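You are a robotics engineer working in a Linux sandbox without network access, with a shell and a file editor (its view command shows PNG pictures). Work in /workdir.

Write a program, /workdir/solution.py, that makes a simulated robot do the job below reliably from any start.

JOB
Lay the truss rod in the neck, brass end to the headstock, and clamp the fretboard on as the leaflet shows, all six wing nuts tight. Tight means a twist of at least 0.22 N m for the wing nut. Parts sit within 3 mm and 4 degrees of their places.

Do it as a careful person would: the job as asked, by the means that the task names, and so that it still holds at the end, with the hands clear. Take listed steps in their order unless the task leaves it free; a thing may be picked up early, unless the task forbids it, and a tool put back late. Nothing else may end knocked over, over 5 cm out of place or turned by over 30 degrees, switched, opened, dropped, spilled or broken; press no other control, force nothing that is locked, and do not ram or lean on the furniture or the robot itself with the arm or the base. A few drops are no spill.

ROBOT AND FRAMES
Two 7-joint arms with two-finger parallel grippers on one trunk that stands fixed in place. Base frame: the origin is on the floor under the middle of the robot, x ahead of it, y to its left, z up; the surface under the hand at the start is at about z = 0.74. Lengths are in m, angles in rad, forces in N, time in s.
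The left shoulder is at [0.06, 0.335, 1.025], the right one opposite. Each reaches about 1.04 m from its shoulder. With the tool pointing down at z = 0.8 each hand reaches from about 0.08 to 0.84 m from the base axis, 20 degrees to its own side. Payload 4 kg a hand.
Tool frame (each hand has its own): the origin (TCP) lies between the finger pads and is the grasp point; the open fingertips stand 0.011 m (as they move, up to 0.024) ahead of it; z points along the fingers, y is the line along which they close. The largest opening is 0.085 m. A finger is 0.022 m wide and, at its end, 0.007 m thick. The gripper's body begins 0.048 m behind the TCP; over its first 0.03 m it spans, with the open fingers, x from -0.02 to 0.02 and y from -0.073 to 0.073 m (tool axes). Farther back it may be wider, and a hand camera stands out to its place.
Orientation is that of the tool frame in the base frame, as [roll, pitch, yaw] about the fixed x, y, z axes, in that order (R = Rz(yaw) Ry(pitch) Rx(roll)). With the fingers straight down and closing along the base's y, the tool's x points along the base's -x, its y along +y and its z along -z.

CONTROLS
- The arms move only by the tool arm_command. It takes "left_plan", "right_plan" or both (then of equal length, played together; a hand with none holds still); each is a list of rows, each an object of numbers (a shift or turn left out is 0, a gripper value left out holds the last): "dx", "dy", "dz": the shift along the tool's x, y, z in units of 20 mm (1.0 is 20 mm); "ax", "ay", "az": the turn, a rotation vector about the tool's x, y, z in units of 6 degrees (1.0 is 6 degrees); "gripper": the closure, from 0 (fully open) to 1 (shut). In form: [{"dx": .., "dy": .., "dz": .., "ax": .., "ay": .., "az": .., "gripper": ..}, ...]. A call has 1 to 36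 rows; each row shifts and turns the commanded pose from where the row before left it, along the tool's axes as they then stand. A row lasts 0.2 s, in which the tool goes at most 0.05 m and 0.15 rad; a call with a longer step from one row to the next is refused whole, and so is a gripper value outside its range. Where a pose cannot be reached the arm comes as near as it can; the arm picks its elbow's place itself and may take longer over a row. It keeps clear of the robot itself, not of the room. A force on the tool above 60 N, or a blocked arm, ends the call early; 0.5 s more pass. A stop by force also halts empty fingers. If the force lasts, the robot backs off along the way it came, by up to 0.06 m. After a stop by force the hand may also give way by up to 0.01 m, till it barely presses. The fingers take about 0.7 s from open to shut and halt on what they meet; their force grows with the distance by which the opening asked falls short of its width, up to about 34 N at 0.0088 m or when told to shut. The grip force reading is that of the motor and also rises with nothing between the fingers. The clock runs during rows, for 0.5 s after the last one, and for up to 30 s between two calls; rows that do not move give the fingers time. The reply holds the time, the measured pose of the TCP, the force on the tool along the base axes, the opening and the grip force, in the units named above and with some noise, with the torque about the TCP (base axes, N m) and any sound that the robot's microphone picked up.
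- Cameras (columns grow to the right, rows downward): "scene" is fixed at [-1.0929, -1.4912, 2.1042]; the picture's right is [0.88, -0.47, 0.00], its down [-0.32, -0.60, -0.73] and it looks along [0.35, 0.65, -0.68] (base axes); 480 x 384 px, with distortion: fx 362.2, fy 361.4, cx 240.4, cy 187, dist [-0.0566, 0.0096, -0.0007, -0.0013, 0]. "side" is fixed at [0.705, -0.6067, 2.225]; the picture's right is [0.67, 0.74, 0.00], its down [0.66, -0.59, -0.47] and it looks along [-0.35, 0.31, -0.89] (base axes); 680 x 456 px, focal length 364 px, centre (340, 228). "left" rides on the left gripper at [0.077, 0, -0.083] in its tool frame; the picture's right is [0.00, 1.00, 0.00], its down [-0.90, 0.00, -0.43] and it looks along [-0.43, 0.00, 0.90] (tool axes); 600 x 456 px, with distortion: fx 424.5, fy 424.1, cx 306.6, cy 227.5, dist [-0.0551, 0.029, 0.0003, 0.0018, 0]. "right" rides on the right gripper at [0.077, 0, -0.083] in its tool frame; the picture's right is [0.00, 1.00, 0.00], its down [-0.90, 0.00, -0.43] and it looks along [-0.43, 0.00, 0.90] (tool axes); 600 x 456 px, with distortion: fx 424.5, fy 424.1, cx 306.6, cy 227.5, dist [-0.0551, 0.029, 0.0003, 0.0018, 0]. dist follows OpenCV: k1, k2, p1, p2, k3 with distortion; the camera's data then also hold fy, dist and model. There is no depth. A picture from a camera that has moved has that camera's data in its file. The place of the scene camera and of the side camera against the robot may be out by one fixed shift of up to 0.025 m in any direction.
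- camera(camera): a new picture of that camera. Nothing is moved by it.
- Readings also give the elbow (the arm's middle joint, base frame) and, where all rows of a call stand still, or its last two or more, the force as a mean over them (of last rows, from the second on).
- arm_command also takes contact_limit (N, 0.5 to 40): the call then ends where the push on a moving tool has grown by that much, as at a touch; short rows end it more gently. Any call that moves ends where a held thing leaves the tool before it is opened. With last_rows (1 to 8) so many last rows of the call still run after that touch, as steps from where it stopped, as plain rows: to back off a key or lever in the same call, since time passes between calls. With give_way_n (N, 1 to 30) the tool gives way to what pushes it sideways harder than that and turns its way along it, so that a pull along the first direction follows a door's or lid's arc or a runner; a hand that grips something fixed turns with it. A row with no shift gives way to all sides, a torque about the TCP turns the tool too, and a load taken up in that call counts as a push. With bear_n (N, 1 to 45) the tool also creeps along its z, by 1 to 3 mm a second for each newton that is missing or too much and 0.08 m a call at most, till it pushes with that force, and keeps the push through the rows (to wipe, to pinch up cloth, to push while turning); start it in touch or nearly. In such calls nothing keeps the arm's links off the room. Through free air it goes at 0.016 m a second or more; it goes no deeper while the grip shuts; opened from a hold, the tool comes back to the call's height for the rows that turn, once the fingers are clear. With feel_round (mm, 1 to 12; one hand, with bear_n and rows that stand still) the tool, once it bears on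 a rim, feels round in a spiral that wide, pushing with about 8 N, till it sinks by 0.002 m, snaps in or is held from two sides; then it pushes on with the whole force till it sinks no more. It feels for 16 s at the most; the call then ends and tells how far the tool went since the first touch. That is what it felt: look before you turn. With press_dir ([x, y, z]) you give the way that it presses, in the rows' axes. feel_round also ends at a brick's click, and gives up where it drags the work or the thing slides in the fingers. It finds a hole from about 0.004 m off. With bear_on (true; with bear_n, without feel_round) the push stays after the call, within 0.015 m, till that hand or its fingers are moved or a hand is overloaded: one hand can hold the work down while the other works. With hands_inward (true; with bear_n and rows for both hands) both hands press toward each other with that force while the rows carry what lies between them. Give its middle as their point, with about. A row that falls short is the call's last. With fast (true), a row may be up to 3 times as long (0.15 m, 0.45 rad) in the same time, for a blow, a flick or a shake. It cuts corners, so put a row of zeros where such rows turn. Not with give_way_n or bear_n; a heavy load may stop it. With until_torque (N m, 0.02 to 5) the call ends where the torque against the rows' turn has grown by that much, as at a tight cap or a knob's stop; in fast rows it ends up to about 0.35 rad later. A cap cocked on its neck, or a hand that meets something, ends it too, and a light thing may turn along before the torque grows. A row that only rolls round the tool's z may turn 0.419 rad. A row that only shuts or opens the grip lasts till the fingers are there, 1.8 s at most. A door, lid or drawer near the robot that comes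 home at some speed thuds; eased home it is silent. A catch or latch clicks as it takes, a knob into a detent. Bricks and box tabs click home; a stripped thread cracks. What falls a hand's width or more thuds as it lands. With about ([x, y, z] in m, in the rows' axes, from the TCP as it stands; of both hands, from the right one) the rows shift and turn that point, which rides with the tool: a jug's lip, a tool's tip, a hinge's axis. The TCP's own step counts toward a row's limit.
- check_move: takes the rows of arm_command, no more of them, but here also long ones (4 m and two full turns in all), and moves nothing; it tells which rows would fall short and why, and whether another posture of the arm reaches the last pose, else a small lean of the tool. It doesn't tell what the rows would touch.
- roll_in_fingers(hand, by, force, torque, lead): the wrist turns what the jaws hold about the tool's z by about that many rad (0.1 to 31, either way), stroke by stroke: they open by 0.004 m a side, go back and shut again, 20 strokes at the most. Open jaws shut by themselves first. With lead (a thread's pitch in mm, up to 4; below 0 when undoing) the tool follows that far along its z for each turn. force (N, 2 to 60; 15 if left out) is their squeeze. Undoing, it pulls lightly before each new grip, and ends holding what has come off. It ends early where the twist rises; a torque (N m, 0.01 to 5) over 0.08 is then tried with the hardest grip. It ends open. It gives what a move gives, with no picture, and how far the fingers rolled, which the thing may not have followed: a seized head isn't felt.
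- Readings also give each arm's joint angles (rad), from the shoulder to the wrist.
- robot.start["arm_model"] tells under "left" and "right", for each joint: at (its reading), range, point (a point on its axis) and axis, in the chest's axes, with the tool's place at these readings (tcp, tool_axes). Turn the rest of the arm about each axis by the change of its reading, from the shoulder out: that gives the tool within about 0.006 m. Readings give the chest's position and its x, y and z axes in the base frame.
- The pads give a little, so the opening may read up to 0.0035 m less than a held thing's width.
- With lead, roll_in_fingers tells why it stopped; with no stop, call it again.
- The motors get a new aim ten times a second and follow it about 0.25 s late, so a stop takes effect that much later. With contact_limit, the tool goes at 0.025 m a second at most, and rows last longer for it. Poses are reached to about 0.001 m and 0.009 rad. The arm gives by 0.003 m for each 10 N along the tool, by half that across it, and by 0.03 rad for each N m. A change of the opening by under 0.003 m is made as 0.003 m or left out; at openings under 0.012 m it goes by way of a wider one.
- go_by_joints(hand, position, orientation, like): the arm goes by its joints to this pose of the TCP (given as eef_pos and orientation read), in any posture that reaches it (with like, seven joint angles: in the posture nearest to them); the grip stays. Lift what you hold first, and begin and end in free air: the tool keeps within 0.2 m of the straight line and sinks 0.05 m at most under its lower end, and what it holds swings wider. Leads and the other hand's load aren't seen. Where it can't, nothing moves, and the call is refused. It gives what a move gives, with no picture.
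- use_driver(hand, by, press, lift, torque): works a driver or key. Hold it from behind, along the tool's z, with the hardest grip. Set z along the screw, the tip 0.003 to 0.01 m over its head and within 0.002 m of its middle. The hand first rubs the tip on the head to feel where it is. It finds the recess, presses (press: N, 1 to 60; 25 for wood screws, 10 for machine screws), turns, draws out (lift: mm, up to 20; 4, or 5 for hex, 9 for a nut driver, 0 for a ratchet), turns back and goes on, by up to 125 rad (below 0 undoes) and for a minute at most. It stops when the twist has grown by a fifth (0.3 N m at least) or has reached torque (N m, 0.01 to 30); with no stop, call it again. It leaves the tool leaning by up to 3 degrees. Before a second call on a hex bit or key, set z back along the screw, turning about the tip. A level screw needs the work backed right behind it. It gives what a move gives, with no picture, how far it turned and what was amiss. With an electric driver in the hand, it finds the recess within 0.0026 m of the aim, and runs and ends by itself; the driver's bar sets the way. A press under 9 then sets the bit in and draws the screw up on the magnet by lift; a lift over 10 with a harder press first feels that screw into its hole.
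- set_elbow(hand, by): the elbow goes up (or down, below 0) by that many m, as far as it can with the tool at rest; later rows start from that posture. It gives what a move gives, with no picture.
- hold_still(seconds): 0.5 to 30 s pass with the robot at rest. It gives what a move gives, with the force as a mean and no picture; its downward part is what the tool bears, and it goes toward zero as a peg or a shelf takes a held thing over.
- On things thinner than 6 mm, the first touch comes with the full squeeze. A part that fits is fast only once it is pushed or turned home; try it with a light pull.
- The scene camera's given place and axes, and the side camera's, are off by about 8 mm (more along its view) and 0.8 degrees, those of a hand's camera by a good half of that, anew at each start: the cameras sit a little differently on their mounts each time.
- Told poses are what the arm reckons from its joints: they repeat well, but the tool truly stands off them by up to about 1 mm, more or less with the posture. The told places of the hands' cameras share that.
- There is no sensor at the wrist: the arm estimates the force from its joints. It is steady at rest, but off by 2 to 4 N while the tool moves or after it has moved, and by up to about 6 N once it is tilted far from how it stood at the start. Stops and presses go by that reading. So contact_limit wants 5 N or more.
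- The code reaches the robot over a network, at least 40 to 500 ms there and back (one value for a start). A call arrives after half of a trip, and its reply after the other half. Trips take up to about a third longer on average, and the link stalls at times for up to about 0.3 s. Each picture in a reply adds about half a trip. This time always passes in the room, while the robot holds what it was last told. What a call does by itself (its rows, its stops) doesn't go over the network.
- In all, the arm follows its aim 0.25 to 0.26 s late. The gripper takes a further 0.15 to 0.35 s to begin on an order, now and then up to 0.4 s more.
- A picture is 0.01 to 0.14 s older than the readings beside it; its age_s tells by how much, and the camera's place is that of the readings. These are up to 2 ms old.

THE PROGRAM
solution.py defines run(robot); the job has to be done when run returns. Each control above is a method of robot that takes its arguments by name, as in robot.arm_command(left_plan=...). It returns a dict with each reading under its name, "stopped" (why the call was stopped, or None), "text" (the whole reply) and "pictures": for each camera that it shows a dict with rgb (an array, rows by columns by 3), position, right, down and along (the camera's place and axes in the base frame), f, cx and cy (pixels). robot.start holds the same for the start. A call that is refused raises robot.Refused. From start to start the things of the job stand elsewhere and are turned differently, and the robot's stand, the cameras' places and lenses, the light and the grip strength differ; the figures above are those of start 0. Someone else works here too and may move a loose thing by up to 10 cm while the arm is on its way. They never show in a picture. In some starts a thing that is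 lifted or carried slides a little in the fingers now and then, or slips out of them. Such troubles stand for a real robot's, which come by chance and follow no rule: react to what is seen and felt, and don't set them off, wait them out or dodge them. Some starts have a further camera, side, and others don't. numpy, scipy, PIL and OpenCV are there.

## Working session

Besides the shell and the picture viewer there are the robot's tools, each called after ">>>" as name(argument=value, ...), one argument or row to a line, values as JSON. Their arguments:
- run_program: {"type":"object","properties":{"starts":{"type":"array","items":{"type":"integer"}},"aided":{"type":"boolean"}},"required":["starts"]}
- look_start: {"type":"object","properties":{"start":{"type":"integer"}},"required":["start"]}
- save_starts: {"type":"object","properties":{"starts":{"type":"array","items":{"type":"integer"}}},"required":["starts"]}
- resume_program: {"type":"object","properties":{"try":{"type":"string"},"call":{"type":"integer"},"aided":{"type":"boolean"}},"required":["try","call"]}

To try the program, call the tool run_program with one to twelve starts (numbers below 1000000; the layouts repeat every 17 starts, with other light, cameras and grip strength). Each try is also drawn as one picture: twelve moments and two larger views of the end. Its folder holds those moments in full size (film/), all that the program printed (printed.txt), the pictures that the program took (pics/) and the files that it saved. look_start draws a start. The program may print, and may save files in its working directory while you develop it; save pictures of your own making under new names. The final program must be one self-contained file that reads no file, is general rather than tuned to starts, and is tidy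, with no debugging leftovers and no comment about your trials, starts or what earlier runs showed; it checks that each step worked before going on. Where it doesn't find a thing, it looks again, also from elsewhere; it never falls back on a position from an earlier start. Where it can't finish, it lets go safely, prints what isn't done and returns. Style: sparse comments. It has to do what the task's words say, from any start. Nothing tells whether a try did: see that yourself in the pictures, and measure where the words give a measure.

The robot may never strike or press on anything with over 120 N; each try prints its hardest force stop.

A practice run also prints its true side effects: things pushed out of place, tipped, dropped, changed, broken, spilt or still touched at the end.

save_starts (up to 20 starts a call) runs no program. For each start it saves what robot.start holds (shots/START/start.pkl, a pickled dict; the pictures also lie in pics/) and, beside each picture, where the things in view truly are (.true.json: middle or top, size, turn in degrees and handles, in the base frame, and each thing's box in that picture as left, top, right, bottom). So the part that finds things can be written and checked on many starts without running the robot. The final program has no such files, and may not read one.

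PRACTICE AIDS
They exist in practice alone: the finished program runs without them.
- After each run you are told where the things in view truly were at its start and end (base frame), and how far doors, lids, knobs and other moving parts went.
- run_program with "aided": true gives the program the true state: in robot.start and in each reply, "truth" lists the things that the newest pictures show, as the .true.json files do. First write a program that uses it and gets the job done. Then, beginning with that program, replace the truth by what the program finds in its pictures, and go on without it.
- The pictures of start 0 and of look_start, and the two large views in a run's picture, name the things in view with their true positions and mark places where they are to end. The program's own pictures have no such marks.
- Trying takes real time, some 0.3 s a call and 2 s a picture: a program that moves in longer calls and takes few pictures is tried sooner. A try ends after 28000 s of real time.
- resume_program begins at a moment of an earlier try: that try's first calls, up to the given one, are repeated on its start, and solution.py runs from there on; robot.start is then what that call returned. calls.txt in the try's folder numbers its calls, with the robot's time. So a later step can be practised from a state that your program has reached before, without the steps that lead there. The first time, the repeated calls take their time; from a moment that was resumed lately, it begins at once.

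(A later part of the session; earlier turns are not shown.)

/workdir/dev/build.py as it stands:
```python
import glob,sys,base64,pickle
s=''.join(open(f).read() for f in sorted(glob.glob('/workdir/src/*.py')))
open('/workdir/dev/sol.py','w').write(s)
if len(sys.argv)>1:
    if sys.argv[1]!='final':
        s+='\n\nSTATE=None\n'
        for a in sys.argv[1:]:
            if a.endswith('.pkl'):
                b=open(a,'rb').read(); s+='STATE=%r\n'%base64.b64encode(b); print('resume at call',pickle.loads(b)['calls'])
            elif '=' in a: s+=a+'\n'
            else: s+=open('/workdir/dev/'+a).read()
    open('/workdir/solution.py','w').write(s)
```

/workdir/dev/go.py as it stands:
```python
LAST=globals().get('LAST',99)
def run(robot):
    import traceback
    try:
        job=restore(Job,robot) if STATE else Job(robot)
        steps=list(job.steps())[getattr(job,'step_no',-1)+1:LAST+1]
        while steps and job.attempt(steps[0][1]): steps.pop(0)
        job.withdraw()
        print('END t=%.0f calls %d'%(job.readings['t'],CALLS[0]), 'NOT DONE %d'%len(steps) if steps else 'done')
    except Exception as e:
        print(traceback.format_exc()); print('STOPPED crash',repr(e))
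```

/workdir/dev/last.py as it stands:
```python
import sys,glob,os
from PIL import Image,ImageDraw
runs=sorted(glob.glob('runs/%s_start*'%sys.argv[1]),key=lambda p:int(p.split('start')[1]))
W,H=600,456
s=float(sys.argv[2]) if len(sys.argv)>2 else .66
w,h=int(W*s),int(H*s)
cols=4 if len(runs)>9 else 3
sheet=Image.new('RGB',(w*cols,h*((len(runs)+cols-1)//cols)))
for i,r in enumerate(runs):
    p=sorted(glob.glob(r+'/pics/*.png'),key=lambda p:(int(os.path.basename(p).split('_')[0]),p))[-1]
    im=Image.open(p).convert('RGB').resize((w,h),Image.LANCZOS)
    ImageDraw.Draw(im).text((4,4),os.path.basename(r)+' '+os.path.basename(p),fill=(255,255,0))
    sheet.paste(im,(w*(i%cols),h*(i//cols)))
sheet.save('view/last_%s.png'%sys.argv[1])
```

```bash
cd /workdir && cut -c1-220 runs/074_start112/log.txt | head -12; python3 dev/build.py rec.py go.py
```

```text
   [301] left rows 2 {} -> [394.75 -13.97 795.16] lean 36 miss [-0.    0.2   0.9   0.11  0.   -0.  ] joints [ 0.56  1.45 -1.34  1.1  -1.83 -2.05  3.06] F [-0.5  2.6 -1.2]
   [302] left rows 5 {} -> [392.25 -12.7  822.26] lean 35 miss [ -2.5    1.47 -17.    -0.4   -0.47  -0.05] joints [ 0.56  1.38 -1.32  1.12 -1.9  -2.05  3.06] F [-0.7  2.2 -0.4]
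   [303] vetoed: left (row 8: joint 6, 7 at its end (1 is at the shoulder); short by 0.018 m and 0.035 rad; another postur
   [304] left rows 5 {'contact_limit': 12} -> [390.45 -11.22 842.56] lean 35 miss [ -1.8    1.48 -79.7   -0.11  -0.47   0.58] joints [ 0.56  1.33 -1.29  1.13 -1.94 -2.05  3.06] F [-0.8  1.7 -0.2]
   [305] left rows 8 {'contact_limit': 12} -> [390.45 -12.12 842.26] lean 35 miss [ 0.   -0.9  -0.3  -0.33 -0.06 -0.03] joints [ 0.66  1.14 -0.86  1.13 -2.25 -1.81  2.19] F [1.  1.4 1.8]
   [307] left rows 15 {} -> [ 634.32  333.53 1089.07] lean 48 miss [ 1.32 -1.47 -0.93 -0.18  0.19 -0.15] joints [-0.97  0.44 -1.31  1.86 -1.96 -0.55  2.68] F [-0.4  0.9  1.4]
   [308] unwound left [ 0.56  1.38 -1.32  1.12 -1.9  -2.05  3.06] -> [-0.01  0.15  0.01  1.89 -0.05  0.26  0.06] at [ 633.  335. 1089.]
   [310] left rows 12 {} -> [ 468.49   90.64 1053.75] lean 6 miss [ 1.11  1.26  0.44 -0.03 -0.21  0.02] joints [ 0.41  0.34 -0.17  1.44  0.06  1.28 -0.04] F [1.8 2.1 0.7]
   [314] left rows 10 {} -> [ 758.46  129.94 1063.78] lean 20 miss [-0.14 -0.47  0.76 -0.3  -0.13  0.04] joints [ 0.26  0.83 -0.06  0.59  0.04  1.37 -0.01] F [0.8 1.4 0.4]
   [318] left rows 11 {} -> [ 758.62  459.94 1064.08] lean 20 miss [ 0.06  0.2   1.06 -0.15  0.03  0.05] joints [-0.18  0.78  0.03  0.7  -0.03  1.32  0.02] F [0.8 0.8 1.4]
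   [322] left rows 10 {} -> [ 474.    487.04 1054.42] lean 6 miss [ 0.16 -0.1   1.1   0.03 -0.19 -0.04] joints [-0.34  0.26  0.04  1.54 -0.01  1.25  0.03] F [1.8 0.8 1.9]
   [326] left rows 5 {} -> [429.95 560.47 990.79] lean 0 miss [-0.05  0.47  0.79 -0.23 -0.15  0.21] joints [-0.48  0.35  0.11  1.61 -0.05  1.18  0.1 ] F [0.5 0.3 1.8]
```

>>> run_program(
  starts=[108,112,106,82,115,116,117,118,119,120,121,122],
)

```text
start 108: the program ran to its end; ended at 2175 s after 1065 calls; force stops 0; side effects: none; picture: runs/075_start108/film.png
truly, at the start (base frame, m): blue truss rod middle [0.76, 0.308, 0.745], turned -93.0 degrees; slotted rosewood fretboard middle [0.683, 0.377, 0.76], turned -87.0 degrees; long maple caul middle [0.67, -0.136, 0.752], turned -90.0 degrees; brass locating pin middle [0.596, -0.236, 0.766], turned -88.0 degrees; brass locating pin middle [0.599, -0.292, 0.766], turned -88.0 degrees; red clamp bar middle [0.754, 0.013, 0.746], turned 8.0 degrees; red clamp bar middle [0.738, -0.172, 0.746], turned -6.0 degrees; red clamp bar middle [0.839, -0.245, 0.746], turned -168.0 degrees; wing nut middle [0.388, -0.08, 0.748], turned -91.0 degrees; wing nut middle [0.776, -0.285, 0.748], turned 43.0 degrees; wing nut middle [0.568, -0.398, 0.748], turned 3.0 degrees; wing nut middle [0.498, -0.395, 0.748], turned 9.0 degrees; wing nut middle [0.355, -0.154, 0.748], turned 99.0 degrees; wing nut middle [0.345, -0.22, 0.748], turned 32.0 degrees; wing nut board middle [0.549, -0.266, 0.75], turned -88.0 degrees; neck clamping jig middle [0.557, 0.19, 0.79], turned -90.0 degrees
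truly, at the end (base frame, m): blue truss rod middle [0.557, 0.115, 0.783], turned -90.0 degrees; slotted rosewood fretboard middle [0.557, 0.105, 0.791], turned -90.0 degrees; long maple caul middle [0.557, 0.106, 0.806], turned -90.0 degrees; red clamp bar middle [0.557, -0.044, 0.824], turned 90.0 degrees; red clamp bar middle [0.557, 0.106, 0.824], turned -89.0 degrees; red clamp bar middle [0.557, 0.256, 0.824], turned -90.0 degrees; wing nut middle [0.51, -0.045, 0.84], turned 129.0 degrees; wing nut middle [0.604, 0.105, 0.84], turned 17.0 degrees; wing nut middle [0.604, 0.255, 0.84], turned 41.0 degrees; wing nut middle [0.51, 0.255, 0.84], turned 80.0 degrees; wing nut middle [0.604, -0.045, 0.84], turned 71.0 degrees; wing nut middle [0.51, 0.105, 0.84], turned 70.0 degrees; short tone bar middle [0.432, -0.608, 0.747], turned 2.0 degrees; long tone bar middle [0.442, -0.652, 0.747], turned -1.0 degrees; red-marked cross brace middle [0.497, -0.698, 0.747], turned 0.0 degrees; black speed knob middle [0.429, 0.811, 0.747], turned -90.0 degrees
Setback: the wing nut is not where it was. [493]
END t=2175 calls 1065 done [1065]

start 112: the program ran to its end; ended at 2325 s after 989 calls; force stops 0; side effects: none; picture: runs/075_start112/film.png
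truly, at the start (base frame, m): blue truss rod middle [0.761, 0.236, 0.745], turned -89.0 degrees; slotted rosewood fretboard middle [0.69, 0.275, 0.76], turned -86.0 degrees; long maple caul middle [0.668, -0.257, 0.752], turned -91.0 degrees; brass locating pin middle [0.582, -0.336, 0.766], turned -87.0 degrees; brass locating pin middle [0.584, -0.392, 0.766], turned -87.0 degrees; red clamp bar middle [0.754, -0.082, 0.746], turned -3.0 degrees; red clamp bar middle [0.919, -0.335, 0.746], turned -35.0 degrees; red clamp bar middle [0.548, -0.504, 0.746], turned 78.0 degrees; wing nut middle [0.409, -0.048, 0.748], turned -178.0 degrees; wing nut middle [0.327, -0.165, 0.748], turned 129.0 degrees; wing nut middle [0.363, -0.305, 0.748], turned 60.0 degrees; wing nut middle [0.797, -0.289, 0.748], turned -64.0 degrees; wing nut middle [0.738, -0.237, 0.748], turned 134.0 degrees; wing nut middle [0.734, -0.329, 0.748], turned -72.0 degrees; neck clamping jig middle [0.557, 0.09, 0.79], turned -90.0 degrees; wing nut board middle [0.535, -0.367, 0.75], turned -87.0 degrees
truly, at the end (base frame, m): blue truss rod middle [0.556, 0.014, 0.783], turned -90.0 degrees; slotted rosewood fretboard middle [0.557, 0.005, 0.791], turned -90.0 degrees; long maple caul middle [0.556, 0.006, 0.806], turned -90.0 degrees; red clamp bar middle [0.556, -0.145, 0.824], turned -91.0 degrees; red clamp bar middle [0.557, 0.007, 0.824], turned -90.0 degrees; red clamp bar middle [0.556, 0.156, 0.824], turned 90.0 degrees; wing nut middle [0.509, -0.145, 0.84], turned 140.0 degrees; wing nut middle [0.603, 0.005, 0.84], turned -137.0 degrees; wing nut middle [0.51, 0.155, 0.84], turned -99.0 degrees; wing nut middle [0.604, 0.155, 0.84], turned -149.0 degrees; wing nut middle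 [0.509, 0.005, 0.84], turned -111.0 degrees; wing nut middle [0.603, -0.145, 0.84], turned -104.0 degrees; black speed knob middle [0.429, 0.711, 0.747], turned -90.0 degrees; short tone bar middle [0.432, -0.708, 0.747], turned 2.0 degrees; black speed knob middle [0.367, 0.723, 0.747], turned -90.0 degrees; long tone bar middle [0.442, -0.752, 0.747], turned -1.0 degrees
Setback: the wing nut slipped out of the fingers. [478]
END t=2325 calls 989 done [989]

start 106: the program ran to its end; ended at 2243 s after 1185 calls; force stops 0; side effects: none; picture: runs/075_start106/film.png
truly, at the start (base frame, m): blue truss rod middle [0.746, 0.335, 0.745], turned -92.0 degrees; slotted rosewood fretboard middle [0.679, 0.375, 0.76], turned -91.0 degrees; long maple caul middle [0.674, -0.137, 0.752], turned -89.0 degrees; brass locating pin middle [0.6, -0.242, 0.766], turned -90.0 degrees; brass locating pin middle [0.6, -0.298, 0.766], turned -90.0 degrees; red clamp bar middle [0.757, 0.033, 0.746], turned -178.0 degrees; red clamp bar middle [0.892, -0.2, 0.746], turned -130.0 degrees; red clamp bar middle [0.889, -0.343, 0.746], turned -117.0 degrees; wing nut middle [0.598, -0.445, 0.748], turned -92.0 degrees; wing nut middle [0.532, -0.235, 0.757], turned 3.0 degrees; wing nut middle [0.398, -0.244, 0.748], turned -75.0 degrees; wing nut middle [0.464, -0.416, 0.748], turned 0.0 degrees; wing nut middle [0.738, -0.12, 0.748], turned 106.0 degrees; wing nut middle [0.759, -0.193, 0.748], turned 56.0 degrees; neck clamping jig middle [0.557, 0.19, 0.79], turned -90.0 degrees; wing nut board middle [0.552, -0.27, 0.75], turned -90.0 degrees
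truly, at the end (base frame, m): blue truss rod middle [0.557, 0.115, 0.783], turned -90.0 degrees; slotted rosewood fretboard middle [0.557, 0.105, 0.791], turned -90.0 degrees; long maple caul middle [0.558, 0.105, 0.806], turned -90.0 degrees; red clamp bar middle [0.557, -0.044, 0.824], turned -90.0 degrees; red clamp bar middle [0.558, 0.106, 0.824], turned -90.0 degrees; red clamp bar middle [0.557, 0.255, 0.824], turned -90.0 degrees; wing nut middle [0.51, 0.255, 0.84], turned 81.0 degrees; wing nut middle [0.51, 0.105, 0.84], turned 58.0 degrees; wing nut middle [0.51, -0.045, 0.84], turned -63.0 degrees; wing nut middle [0.604, 0.105, 0.84], turned 13.0 degrees; wing nut middle [0.604, -0.045, 0.84], turned 70.0 degrees; wing nut middle [0.604, 0.255, 0.84], turned -139.0 degrees; short tone bar middle [0.432, -0.608, 0.747], turned 2.0 degrees; long tone bar middle [0.442, -0.652, 0.747], turned -1.0 degrees; short brace middle [0.567, -0.564, 0.745], turned 0.0 degrees; red-marked cross brace middle [0.497, -0.698, 0.747], turned 0.0 degrees
Setback: the wing nut is not where it was. [368]
Setback: the wing nut slipped out of the fingers. [612]
Setback: no loose wing nut is to be seen. [896]
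END t=2243 calls 1185 done [1185]

start 82: the program ran to its end; ended at 2370 s after 1196 calls; force stops 0; side effects: none; picture: runs/075_start82/film.png
truly, at the start (base frame, m): blue truss rod middle [0.759, 0.336, 0.745], turned -88.0 degrees; slotted rosewood fretboard middle [0.684, 0.377, 0.76], turned -94.0 degrees; long maple caul middle [0.689, -0.146, 0.752], turned -93.0 degrees; brass locating pin middle [0.584, -0.244, 0.766], turned -85.0 degrees; brass locating pin middle [0.589, -0.3, 0.766], turned -85.0 degrees; red clamp bar middle [0.757, 0.01, 0.746], turned 0.0 degrees; red clamp bar middle [0.757, -0.145, 0.746], turned 0.0 degrees; red clamp bar middle [0.836, -0.226, 0.746], turned -34.0 degrees; wing nut middle [0.489, -0.405, 0.748], turned 160.0 degrees; wing nut middle [0.587, -0.18, 0.75], turned 15.0 degrees; wing nut middle [0.57, -0.372, 0.748], turned 35.0 degrees; wing nut middle [0.757, -0.352, 0.748], turned -93.0 degrees; wing nut middle [0.351, -0.322, 0.748], turned 16.0 degrees; wing nut middle [0.431, -0.15, 0.748], turned 13.0 degrees; neck clamping jig middle [0.557, 0.19, 0.79], turned -90.0 degrees; wing nut board middle [0.539, -0.276, 0.75], turned -85.0 degrees
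truly, at the end (base frame, m): slotted rosewood fretboard middle [0.557, 0.105, 0.791], turned -90.0 degrees; long maple caul middle [0.558, 0.105, 0.806], turned -90.0 degrees; red clamp bar middle [0.558, -0.045, 0.824], turned 89.0 degrees; red clamp bar middle [0.557, 0.105, 0.824], turned -91.0 degrees; red clamp bar middle [0.557, 0.254, 0.824], turned -90.0 degrees; wing nut middle [0.604, 0.255, 0.84], turned 50.0 degrees; wing nut middle [0.604, -0.045, 0.84], turned 96.0 degrees; wing nut middle [0.51, 0.105, 0.84], turned 70.0 degrees; wing nut middle [0.604, 0.105, 0.84], turned 28.0 degrees; wing nut middle [0.51, 0.255, 0.84], turned 79.0 degrees; wing nut middle [0.51, -0.045, 0.84], turned -60.0 degrees; short tone bar middle [0.432, -0.608, 0.747], turned 2.0 degrees; long tone bar middle [0.442, -0.652, 0.747], turned -1.0 degrees; short brace middle [0.567, -0.564, 0.745], turned 0.0 degrees; red-marked cross brace middle [0.497, -0.698, 0.747], turned 0.0 degrees; short brace middle [0.587, -0.608, 0.745], turned 3.0 degrees
Setback: the wing nut slipped out of the fingers. [374]
Setback: the wing nut slipped out of the fingers. [455]
Setback: the wing nut has moved. [685]
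END t=2370 calls 1196 done [1196]

start 115: the program ran to its end; ended at 2109 s after 1027 calls; force stops 0; side effects: none; picture: runs/075_start115/film.png
truly, at the start (base frame, m): blue truss rod middle [0.774, 0.214, 0.745], turned -91.0 degrees; slotted rosewood fretboard middle [0.687, 0.204, 0.76], turned -89.0 degrees; long maple caul middle [0.69, -0.348, 0.752], turned -92.0 degrees; brass locating pin middle [0.6, -0.392, 0.766], turned -90.0 degrees; brass locating pin middle [0.6, -0.448, 0.766], turned -90.0 degrees; red clamp bar middle [0.758, -0.104, 0.746], turned 6.0 degrees; red clamp bar middle [0.842, -0.372, 0.746], turned 112.0 degrees; red clamp bar middle [0.866, -0.452, 0.746], turned 98.0 degrees; wing nut middle [0.386, -0.14, 0.748], turned -92.0 degrees; wing nut middle [0.324, -0.333, 0.748], turned 141.0 degrees; wing nut middle [0.528, -0.597, 0.748], turned 76.0 degrees; wing nut middle [0.426, -0.353, 0.748], turned -110.0 degrees; wing nut middle [0.616, -0.537, 0.748], turned 95.0 degrees; wing nut middle [0.352, -0.441, 0.748], turned 60.0 degrees; neck clamping jig middle [0.557, 0.04, 0.79], turned -90.0 degrees; wing nut board middle [0.552, -0.42, 0.75], turned -90.0 degrees
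truly, at the end (base frame, m): blue truss rod middle [0.557, -0.036, 0.783], turned -90.0 degrees; slotted rosewood fretboard middle [0.557, -0.045, 0.791], turned -90.0 degrees; long maple caul middle [0.557, -0.045, 0.806], turned -90.0 degrees; brass locating pin middle [0.569, 0.15, 0.792], turned -29.0 degrees; red clamp bar middle [0.558, -0.195, 0.824], turned -90.0 degrees; red clamp bar middle [0.556, -0.045, 0.824], turned 89.0 degrees; red clamp bar middle [0.558, 0.106, 0.824], turned 90.0 degrees; wing nut middle [0.604, 0.105, 0.84], turned 32.0 degrees; wing nut middle [0.51, 0.105, 0.84], turned 78.0 degrees; hardware board middle [0.562, 0.685, 0.75], turned -90.0 degrees; wing nut board middle [0.552, -0.42, 0.75], turned -90.0 degrees; short tone bar middle [0.432, -0.758, 0.747], turned 2.0 degrees; long tone bar middle [0.442, -0.802, 0.747], turned -1.0 degrees; red-marked cross brace middle [0.497, -0.848, 0.747], turned 0.0 degrees; short brace middle [0.607, -0.802, 0.745], turned -2.0 degrees
Setback: the wing nut is not where it was. [385]
END t=2108 calls 1027 done [1027]

start 116: the program ran to its end; ended at 2066 s after 989 calls; force stops 0; side effects: none; picture: runs/075_start116/film.png
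truly, at the start (base frame, m): blue truss rod middle [0.759, 0.336, 0.745], turned -88.0 degrees; slotted rosewood fretboard middle [0.684, 0.377, 0.76], turned -94.0 degrees; long maple caul middle [0.689, -0.146, 0.752], turned -93.0 degrees; brass locating pin middle [0.584, -0.244, 0.766], turned -85.0 degrees; brass locating pin middle [0.589, -0.3, 0.766], turned -85.0 degrees; red clamp bar middle [0.757, 0.01, 0.746], turned 0.0 degrees; red clamp bar middle [0.757, -0.145, 0.746], turned 0.0 degrees; red clamp bar middle [0.836, -0.226, 0.746], turned -34.0 degrees; wing nut middle [0.489, -0.405, 0.748], turned 160.0 degrees; wing nut middle [0.587, -0.18, 0.75], turned 15.0 degrees; wing nut middle [0.57, -0.372, 0.748], turned 35.0 degrees; wing nut middle [0.757, -0.352, 0.748], turned -93.0 degrees; wing nut middle [0.431, -0.15, 0.748], turned 13.0 degrees; wing nut board middle [0.539, -0.276, 0.75], turned -85.0 degrees; neck clamping jig middle [0.557, 0.19, 0.79], turned -90.0 degrees; short brace middle [0.567, -0.564, 0.745], turned 0.0 degrees
truly, at the end (base frame, m): blue truss rod middle [0.556, 0.114, 0.783], turned -90.0 degrees; slotted rosewood fretboard middle [0.557, 0.105, 0.791], turned -90.0 degrees; long maple caul middle [0.557, 0.106, 0.806], turned -90.0 degrees; red clamp bar middle [0.557, -0.045, 0.824], turned 90.0 degrees; red clamp bar middle [0.556, 0.105, 0.824], turned -90.0 degrees; red clamp bar middle [0.557, 0.255, 0.824], turned -90.0 degrees; wing nut middle [0.604, 0.255, 0.84], turned 48.0 degrees; wing nut middle [0.604, -0.045, 0.84], turned 93.0 degrees; wing nut middle [0.604, 0.105, 0.84], turned 44.0 degrees; wing nut middle [0.51, 0.255, 0.84], turned 81.0 degrees; wing nut middle [0.51, 0.105,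 0.84], turned 66.0 degrees; wing nut middle [0.51, -0.045, 0.84], turned 123.0 degrees; short tone bar middle [0.432, -0.608, 0.747], turned 2.0 degrees; long tone bar middle [0.442, -0.652, 0.747], turned -1.0 degrees; red-marked cross brace middle [0.497, -0.698, 0.747], turned 0.0 degrees; short brace middle [0.587, -0.608, 0.745], turned 3.0 degrees
END t=2066 calls 989 done [989]

start 117: the program ran to its end; ended at 2482 s after 1101 calls; force stops 0; side effects: none; picture: runs/075_start117/film.png
truly, at the start (base frame, m): blue truss rod middle [0.762, 0.235, 0.745], turned -90.0 degrees; slotted rosewood fretboard middle [0.699, 0.291, 0.76], turned -86.0 degrees; long maple caul middle [0.682, -0.285, 0.752], turned -93.0 degrees; brass locating pin middle [0.6, -0.342, 0.766], turned -90.0 degrees; brass locating pin middle [0.6, -0.398, 0.766], turned -90.0 degrees; red clamp bar middle [0.75, -0.128, 0.746], turned 1.0 degrees; red clamp bar middle [0.799, -0.325, 0.746], turned -65.0 degrees; red clamp bar middle [0.916, -0.379, 0.746], turned -176.0 degrees; wing nut middle [0.438, -0.323, 0.748], turned -172.0 degrees; wing nut middle [0.781, -0.241, 0.748], turned 167.0 degrees; wing nut middle [0.397, -0.433, 0.748], turned -169.0 degrees; wing nut middle [0.584, -0.296, 0.757], turned -87.0 degrees; wing nut middle [0.531, -0.292, 0.757], turned -97.0 degrees; neck clamping jig middle [0.557, 0.09, 0.79], turned -90.0 degrees; wing nut board middle [0.552, -0.37, 0.75], turned -90.0 degrees; fretboard rest middle [0.699, 0.291, 0.748], turned -86.0 degrees
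truly, at the end (base frame, m): blue truss rod middle [0.557, 0.014, 0.783], turned -90.0 degrees; slotted rosewood fretboard middle [0.557, 0.005, 0.791], turned -90.0 degrees; long maple caul middle [0.557, 0.006, 0.806], turned -90.0 degrees; red clamp bar middle [0.558, -0.145, 0.824], turned -90.0 degrees; red clamp bar middle [0.557, 0.004, 0.824], turned -90.0 degrees; red clamp bar middle [0.557, 0.156, 0.824], turned -89.0 degrees; wing nut middle [0.51, 0.155, 0.84], turned 75.0 degrees; wing nut middle [0.604, 0.005, 0.84], turned -147.0 degrees; wing nut middle [0.604, 0.155, 0.84], turned 37.0 degrees; wing nut middle [0.604, -0.145, 0.84], turned 67.0 degrees; wing nut middle [0.51, 0.005, 0.84], turned 47.0 degrees; wing nut middle [0.51, -0.145, 0.84], turned -73.0 degrees; short tone bar middle [0.432, -0.708, 0.747], turned 2.0 degrees; short brace middle [0.567, -0.664, 0.745], turned 0.0 degrees; long tone bar middle [0.442, -0.752, 0.747], turned -1.0 degrees; short brace middle [0.587, -0.708, 0.745], turned 3.0 degrees
END t=2482 calls 1101 done [1101]

start 118: the program ran to its end; ended at 2281 s after 1085 calls; force stops 0; side effects: none; picture: runs/075_start118/film.png
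truly, at the start (base frame, m): blue truss rod middle [0.751, 0.33, 0.745], turned -90.0 degrees; slotted rosewood fretboard middle [0.679, 0.296, 0.76], turned -92.0 degrees; long maple caul middle [0.678, -0.252, 0.752], turned -89.0 degrees; brass locating pin middle [0.6, -0.292, 0.766], turned -90.0 degrees; brass locating pin middle [0.6, -0.348, 0.766], turned -90.0 degrees; red clamp bar middle [0.751, -0.054, 0.746], turned -1.0 degrees; red clamp bar middle [0.744, -0.223, 0.746], turned 4.0 degrees; red clamp bar middle [0.878, -0.202, 0.746], turned -86.0 degrees; wing nut middle [0.57, -0.458, 0.748], turned -24.0 degrees; wing nut middle [0.404, -0.128, 0.748], turned 46.0 degrees; wing nut middle [0.805, -0.193, 0.748], turned -107.0 degrees; wing nut middle [0.788, -0.334, 0.748], turned 95.0 degrees; wing nut middle [0.846, -0.325, 0.748], turned -168.0 degrees; wing nut board middle [0.552, -0.32, 0.75], turned -90.0 degrees; neck clamping jig middle [0.557, 0.14, 0.79], turned -90.0 degrees; fretboard rest middle [0.679, 0.296, 0.748], turned -92.0 degrees
truly, at the end (base frame, m): blue truss rod middle [0.556, 0.064, 0.783], turned -90.0 degrees; slotted rosewood fretboard middle [0.556, 0.055, 0.791], turned -90.0 degrees; long maple caul middle [0.557, 0.054, 0.806], turned -90.0 degrees; red clamp bar middle [0.557, -0.094, 0.824], turned -90.0 degrees; red clamp bar middle [0.556, 0.056, 0.824], turned -89.0 degrees; red clamp bar middle [0.556, 0.205, 0.824], turned -90.0 degrees; wing nut middle [0.604, 0.205, 0.84], turned 39.0 degrees; wing nut middle [0.509, -0.095, 0.84], turned 132.0 degrees; wing nut middle [0.603, -0.095, 0.84], turned 86.0 degrees; wing nut middle [0.603, 0.055, 0.84], turned 16.0 degrees; wing nut middle [0.509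, 0.055, 0.84], turned 55.0 degrees; wing nut middle [0.51, 0.205, 0.84], turned 74.0 degrees; short tone bar middle [0.432, -0.658, 0.747], turned 2.0 degrees; long tone bar middle [0.442, -0.702, 0.747], turned -1.0 degrees; short brace middle [0.567, -0.614, 0.745], turned 0.0 degrees; short brace middle [0.587, -0.658, 0.745], turned 3.0 degrees
END t=2281 calls 1085 done [1085]

start 119: the program ran to its end; ended at 2232 s after 1061 calls; force stops 0; side effects: none; picture: runs/075_start119/film.png
truly, at the start (base frame, m): blue truss rod middle [0.773, 0.376, 0.745], turned -89.0 degrees; slotted rosewood fretboard middle [0.697, 0.354, 0.76], turned -86.0 degrees; long maple caul middle [0.689, -0.137, 0.752], turned -92.0 degrees; brass locating pin middle [0.604, -0.231, 0.766], turned -88.0 degrees; brass locating pin middle [0.606, -0.287, 0.766], turned -88.0 degrees; red clamp bar middle [0.758, 0.031, 0.746], turned -8.0 degrees; red clamp bar middle [0.759, -0.156, 0.746], turned 0.0 degrees; red clamp bar middle [0.879, -0.212, 0.746], turned 5.0 degrees; wing nut middle [0.433, -0.005, 0.748], turned -54.0 degrees; wing nut middle [0.694, -0.403, 0.748], turned 45.0 degrees; wing nut middle [0.761, -0.27, 0.748], turned 4.0 degrees; wing nut middle [0.545, -0.194, 0.757], turned -39.0 degrees; wing nut middle [0.774, -0.331, 0.748], turned 120.0 degrees; neck clamping jig middle [0.557, 0.19, 0.79], turned -90.0 degrees; wing nut board middle [0.557, -0.261, 0.75], turned -88.0 degrees; fretboard rest middle [0.697, 0.354, 0.748], turned -86.0 degrees
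truly, at the end (base frame, m): blue truss rod middle [0.557, 0.114, 0.783], turned -90.0 degrees; slotted rosewood fretboard middle [0.557, 0.105, 0.791], turned -90.0 degrees; long maple caul middle [0.556, 0.105, 0.806], turned -90.0 degrees; red clamp bar middle [0.557, -0.046, 0.824], turned -90.0 degrees; red clamp bar middle [0.557, 0.105, 0.824], turned -91.0 degrees; red clamp bar middle [0.558, 0.255, 0.824], turned -90.0 degrees; wing nut middle [0.51, -0.045, 0.84], turned -47.0 degrees; wing nut middle [0.604, 0.255, 0.84], turned 33.0 degrees; wing nut middle [0.604, 0.105, 0.84], turned 29.0 degrees; wing nut middle [0.51, 0.105, 0.84], turned 79.0 degrees; wing nut middle [0.604, -0.045, 0.84], turned 77.0 degrees; wing nut middle [0.51, 0.255, 0.84], turned 93.0 degrees; short tone bar middle [0.432, -0.608, 0.747], turned 2.0 degrees; long tone bar middle [0.442, -0.652, 0.747], turned -1.0 degrees; red-marked cross brace middle [0.497, -0.698, 0.747], turned 0.0 degrees; black speed knob middle [0.429, 0.811, 0.747], turned -90.0 degrees
END t=2232 calls 1061 done [1061]

start 120: the program ran to its end; ended at 2421 s after 1088 calls; force stops 0; side effects: none; picture: runs/075_start120/film.png
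truly, at the start (base frame, m): blue truss rod middle [0.75, 0.329, 0.745], turned -89.0 degrees; slotted rosewood fretboard middle [0.679, 0.37, 0.76], turned -89.0 degrees; long maple caul middle [0.682, -0.139, 0.752], turned -91.0 degrees; brass locating pin middle [0.58, -0.224, 0.766], turned -86.0 degrees; brass locating pin middle [0.584, -0.28, 0.766], turned -86.0 degrees; red clamp bar middle [0.757, 0.01, 0.746], turned 0.0 degrees; red clamp bar middle [0.773, -0.173, 0.746], turned 179.0 degrees; red clamp bar middle [0.781, -0.378, 0.746], turned 164.0 degrees; wing nut middle [0.587, -0.412, 0.748], turned -131.0 degrees; wing nut middle [0.387, -0.269, 0.748], turned 166.0 degrees; wing nut middle [0.38, -0.386, 0.748], turned -76.0 degrees; wing nut middle [0.516, -0.24, 0.757], turned 133.0 degrees; wing nut middle [0.747, -0.063, 0.75], turned 80.0 degrees; wing nut middle [0.919, -0.142, 0.748], turned -78.0 degrees; wing nut board middle [0.534, -0.256, 0.75], turned -86.0 degrees; neck clamping jig middle [0.557, 0.19, 0.79], turned -90.0 degrees
truly, at the end (base frame, m): blue truss rod middle [0.557, 0.114, 0.783], turned -90.0 degrees; slotted rosewood fretboard middle [0.557, 0.104, 0.791], turned -90.0 degrees; long maple caul middle [0.557, 0.105, 0.806], turned -90.0 degrees; red clamp bar middle [0.557, -0.046, 0.824], turned 90.0 degrees; red clamp bar middle [0.556, 0.105, 0.824], turned 90.0 degrees; red clamp bar middle [0.557, 0.254, 0.824], turned 90.0 degrees; wing nut middle [0.604, 0.255, 0.84], turned 59.0 degrees; wing nut middle [0.51, 0.105, 0.84], turned 68.0 degrees; wing nut middle [0.51, 0.255, 0.84], turned 88.0 degrees; wing nut middle [0.51, -0.045, 0.84], turned 118.0 degrees; wing nut middle [0.604, -0.045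, 0.84], turned 74.0 degrees; wing nut middle [0.604, 0.105, 0.84], turned 28.0 degrees; short tone bar middle [0.432, -0.608, 0.747], turned 2.0 degrees; long tone bar middle [0.442, -0.652, 0.747], turned -1.0 degrees; short brace middle [0.567, -0.564, 0.745], turned 0.0 degrees; red-marked cross brace middle [0.497, -0.698, 0.747], turned 0.0 degrees
END t=2421 calls 1088 done [1088]

start 121: the program ran to its end; ended at 2284 s after 1153 calls; force stops 0; side effects: none; picture: runs/075_start121/film.png
truly, at the start (base frame, m): blue truss rod middle [0.767, 0.288, 0.745], turned -88.0 degrees; slotted rosewood fretboard middle [0.69, 0.287, 0.76], turned -95.0 degrees; long maple caul middle [0.674, -0.21, 0.752], turned -92.0 degrees; brass locating pin middle [0.6, -0.292, 0.766], turned -90.0 degrees; brass locating pin middle [0.6, -0.348, 0.766], turned -90.0 degrees; red clamp bar middle [0.748, -0.031, 0.746], turned 7.0 degrees; red clamp bar middle [0.9, -0.296, 0.746], turned -169.0 degrees; red clamp bar middle [0.817, -0.347, 0.746], turned -26.0 degrees; wing nut middle [0.502, -0.462, 0.748], turned 50.0 degrees; wing nut middle [0.416, -0.381, 0.748], turned 71.0 degrees; wing nut middle [0.753, -0.461, 0.748], turned 152.0 degrees; wing nut middle [0.743, -0.194, 0.748], turned 116.0 degrees; wing nut middle [0.369, -0.216, 0.748], turned -84.0 degrees; wing nut middle [0.666, -0.502, 0.748], turned -155.0 degrees; wing nut board middle [0.552, -0.32, 0.75], turned -90.0 degrees; neck clamping jig middle [0.557, 0.14, 0.79], turned -90.0 degrees
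truly, at the end (base frame, m): blue truss rod middle [0.557, 0.065, 0.783], turned -90.0 degrees; slotted rosewood fretboard middle [0.556, 0.055, 0.791], turned -90.0 degrees; long maple caul middle [0.555, 0.055, 0.806], turned -90.0 degrees; red clamp bar middle [0.557, -0.095, 0.824], turned 90.0 degrees; red clamp bar middle [0.557, 0.205, 0.824], turned -89.0 degrees; red clamp bar middle [0.556, 0.056, 0.824], turned -89.0 degrees; wing nut middle [0.603, 0.055, 0.84], turned -160.0 degrees; wing nut middle [0.509, 0.055, 0.84], turned 76.0 degrees; wing nut middle [0.51, 0.205, 0.84], turned -109.0 degrees; wing nut middle [0.603, -0.095, 0.84], turned 76.0 degrees; wing nut middle [0.509, -0.095, 0.84], turned 128.0 degrees; wing nut middle [0.604, 0.205, 0.84], turned 36.0 degrees; short tone bar middle [0.432, -0.658, 0.747], turned 2.0 degrees; long tone bar middle [0.442, -0.702, 0.747], turned -1.0 degrees; short brace middle [0.567, -0.614, 0.745], turned 0.0 degrees; short brace middle [0.587, -0.658, 0.745], turned 3.0 degrees
Setback: the wing nut is not where it was. [405]
Setback: the wing nut slipped out of the fingers. [690]
END t=2284 calls 1153 done [1153]

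start 122: the program ran to its end; ended at 2846 s after 1359 calls; force stops 0; side effects: none; picture: runs/075_start122/film.png
truly, at the start (base frame, m): blue truss rod middle [0.753, 0.327, 0.745], turned -90.0 degrees; slotted rosewood fretboard middle [0.679, 0.334, 0.76], turned -88.0 degrees; long maple caul middle [0.667, -0.153, 0.752], turned -91.0 degrees; brass locating pin middle [0.563, -0.274, 0.766], turned -82.0 degrees; brass locating pin middle [0.571, -0.329, 0.766], turned -82.0 degrees; red clamp bar middle [0.756, 0.029, 0.746], turned 0.0 degrees; red clamp bar middle [0.727, -0.183, 0.746], turned -4.0 degrees; red clamp bar middle [0.818, -0.298, 0.746], turned 138.0 degrees; wing nut middle [0.389, -0.119, 0.748], turned -82.0 degrees; wing nut middle [0.501, -0.237, 0.757], turned -87.0 degrees; wing nut middle [0.38, -0.385, 0.748], turned 40.0 degrees; wing nut middle [0.837, -0.185, 0.748], turned -112.0 degrees; wing nut middle [0.514, -0.364, 0.757], turned 114.0 degrees; wing nut middle [0.787, -0.19, 0.748], turned 105.0 degrees; wing nut board middle [0.52, -0.308, 0.75], turned -82.0 degrees; neck clamping jig middle [0.557, 0.19, 0.79], turned -90.0 degrees
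truly, at the end (base frame, m): blue truss rod middle [0.557, 0.114, 0.783], turned -90.0 degrees; slotted rosewood fretboard middle [0.557, 0.105, 0.791], turned -90.0 degrees; long maple caul middle [0.556, 0.105, 0.806], turned -90.0 degrees; red clamp bar middle [0.557, 0.255, 0.824], turned 90.0 degrees; red clamp bar middle [0.557, -0.045, 0.824], turned -90.0 degrees; red clamp bar middle [0.556, 0.106, 0.824], turned 90.0 degrees; wing nut middle [0.509, -0.045, 0.84], turned -68.0 degrees; wing nut middle [0.603, -0.045, 0.84], turned 76.0 degrees; wing nut middle [0.604, 0.255, 0.84], turned 45.0 degrees; wing nut middle [0.604, 0.105, 0.84], turned 33.0 degrees; wing nut middle [0.51, 0.255, 0.84], turned 84.0 degrees; wing nut middle [0.51, 0.105, 0.84], turned 71.0 degrees; short tone bar middle [0.432, -0.608, 0.747], turned 2.0 degrees; long tone bar middle [0.442, -0.652, 0.747], turned -1.0 degrees; short brace middle [0.567, -0.564, 0.745], turned 0.0 degrees; red-marked cross brace middle [0.497, -0.698, 0.747], turned 0.0 degrees
Setback: the pin slipped out of the fingers. [135]
Setback: the clamp bar is not where it was. [348]
Setback: the clamp bar slipped out of the fingers. [379]
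Setback: the wing nut slipped out of the fingers. [846]
END t=2846 calls 1359 done [1359]
```

```bash
cd /workdir && cp -r src data/src_075 && python3 dev/last.py 075 && grep -h "stroke: tight True" runs/075_start115/log.txt | cut -c1-120; tail -12 runs/075_start115/log.txt | cut -c1-150; grep -c "SOUND" runs/075_*/log.txt
```

```text
   [879] stroke: tight True turned 0.10 T 0.86 opening 17.7 height 0.0
   [904] stroke: tight True turned 0.48 T 0.76 opening 17.7 height 0.2
   [915] stroke: tight True turned 0.24 T 0.63 opening 17.7 height 0.0
   [937] stroke: tight True turned 0.60 T 0.79 opening 17.7 height 0.2
   [956] stroke: tight True turned 0.07 T 0.73 opening 17.7 height 0.0
   [980] stroke: tight True turned 0.30 T 0.71 opening 17.7 height 0.1
   [990] stroke: tight True turned 0.00 T 0.93 opening 17.7 height 0.0
   [1002] stroke: tight True turned 0.66 T 0.77 opening 17.7 height 0.1
   [1010] stroke: tight True turned 0.00 T 0.86 opening 17.7 height 0.0
   [1019] stroke: tight True turned 0.52 T 0.88 opening 17.7 height 0.1
## step 22 tighten call 1004 t=2070
   [1010] stroke: tight True turned 0.00 T 0.86 opening 17.7 height 0.0
## step 23 tighten call 1012 t=2082
   [1019] stroke: tight True turned 0.52 T 0.88 opening 17.7 height 0.1
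## step 24 check_clamp call 1021 t=2097
   [1025] on stud: share 0.86 z 1.8
   [1025] on stud: share 0.86 z 0.9
   [1025] on stud: share 0.88 z 0.9
   [1025] on stud: share 0.86 z 3.7
   [1025] on stud: share 0.87 z 4.9
   [1025] on stud: share 0.85 z 5.2
END t=2108 calls 1027 done
runs/075_start106/log.txt:0
runs/075_start108/log.txt:0
runs/075_start112/log.txt:0
runs/075_start115/log.txt:0
runs/075_start116/log.txt:0
runs/075_start117/log.txt:0
runs/075_start118/log.txt:0
runs/075_start119/log.txt:0
runs/075_start120/log.txt:0
runs/075_start121/log.txt:0
runs/075_start122/log.txt:0
runs/075_start82/log.txt:0
```

View /workdir/view/last_075.png

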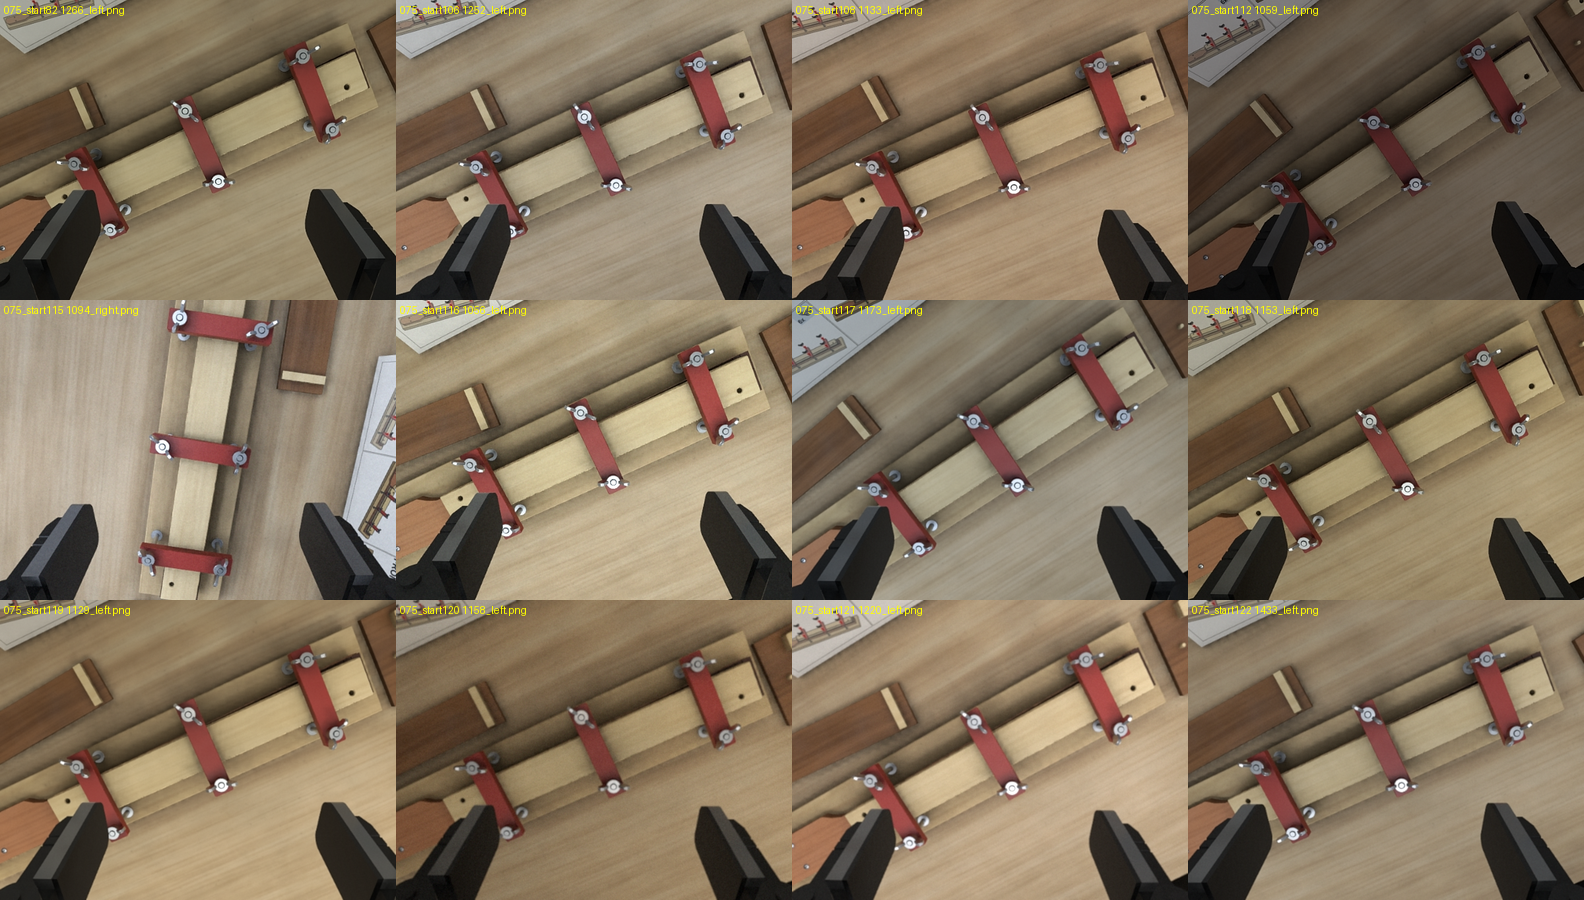

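```bash
cd /workdir && python3 dev/build.py final && python3 -m py_compile solution.py && wc -l solution.py && head -40 solution.py && grep -nE "open\(|pickle|truth|print\(|imwrite|np\.save|np\.load" solution.py; python3 -m pyflakes solution.py 2>&1 | head; awk 'length>120' solution.py | wc -l; md5sum solution.py
```

```text
2173 solution.py
"""Lay a truss rod in a guitar neck and clamp the fretboard on. Lengths are in mm, angles in rad."""
import contextlib
import functools
import itertools
from collections import namedtuple
from typing import NamedTuple

import cv2
import numpy as np
from scipy import ndimage
from scipy.spatial.transform import Rotation

X, Y, Z = np.eye(3)
DEG = np.pi / 180
DOWN = np.diag([-1.0, 1.0, -1.0])


class Trouble(Exception):
    """A step did not work."""


SETBACKS = Trouble, ValueError, IndexError, cv2.error  # the others come of pictures with nothing in them to fit


# ---------------------------------------------------------------- geometry

def rot(vector):
    return Rotation.from_rotvec(np.asarray(vector, float)).as_matrix()


def rotvec(matrix):
    return Rotation.from_matrix(matrix[:3, :3]).as_rotvec()


def frame(position=(0, 0, 0), axes=np.eye(3)):
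    pose = np.eye(4)
    pose[:3, :3], pose[:3, 3] = axes, position
    return pose


2153:                print(f"Setback: {trouble}.")
2173:    print(f"Not done: {', '.join(dict.fromkeys(name for name, _ in steps))}." if steps else "Done.")
python3.13: No module named pyflakes
0
8e8eca93acd9d6b666f6c53f037f6a38  solution.py
```

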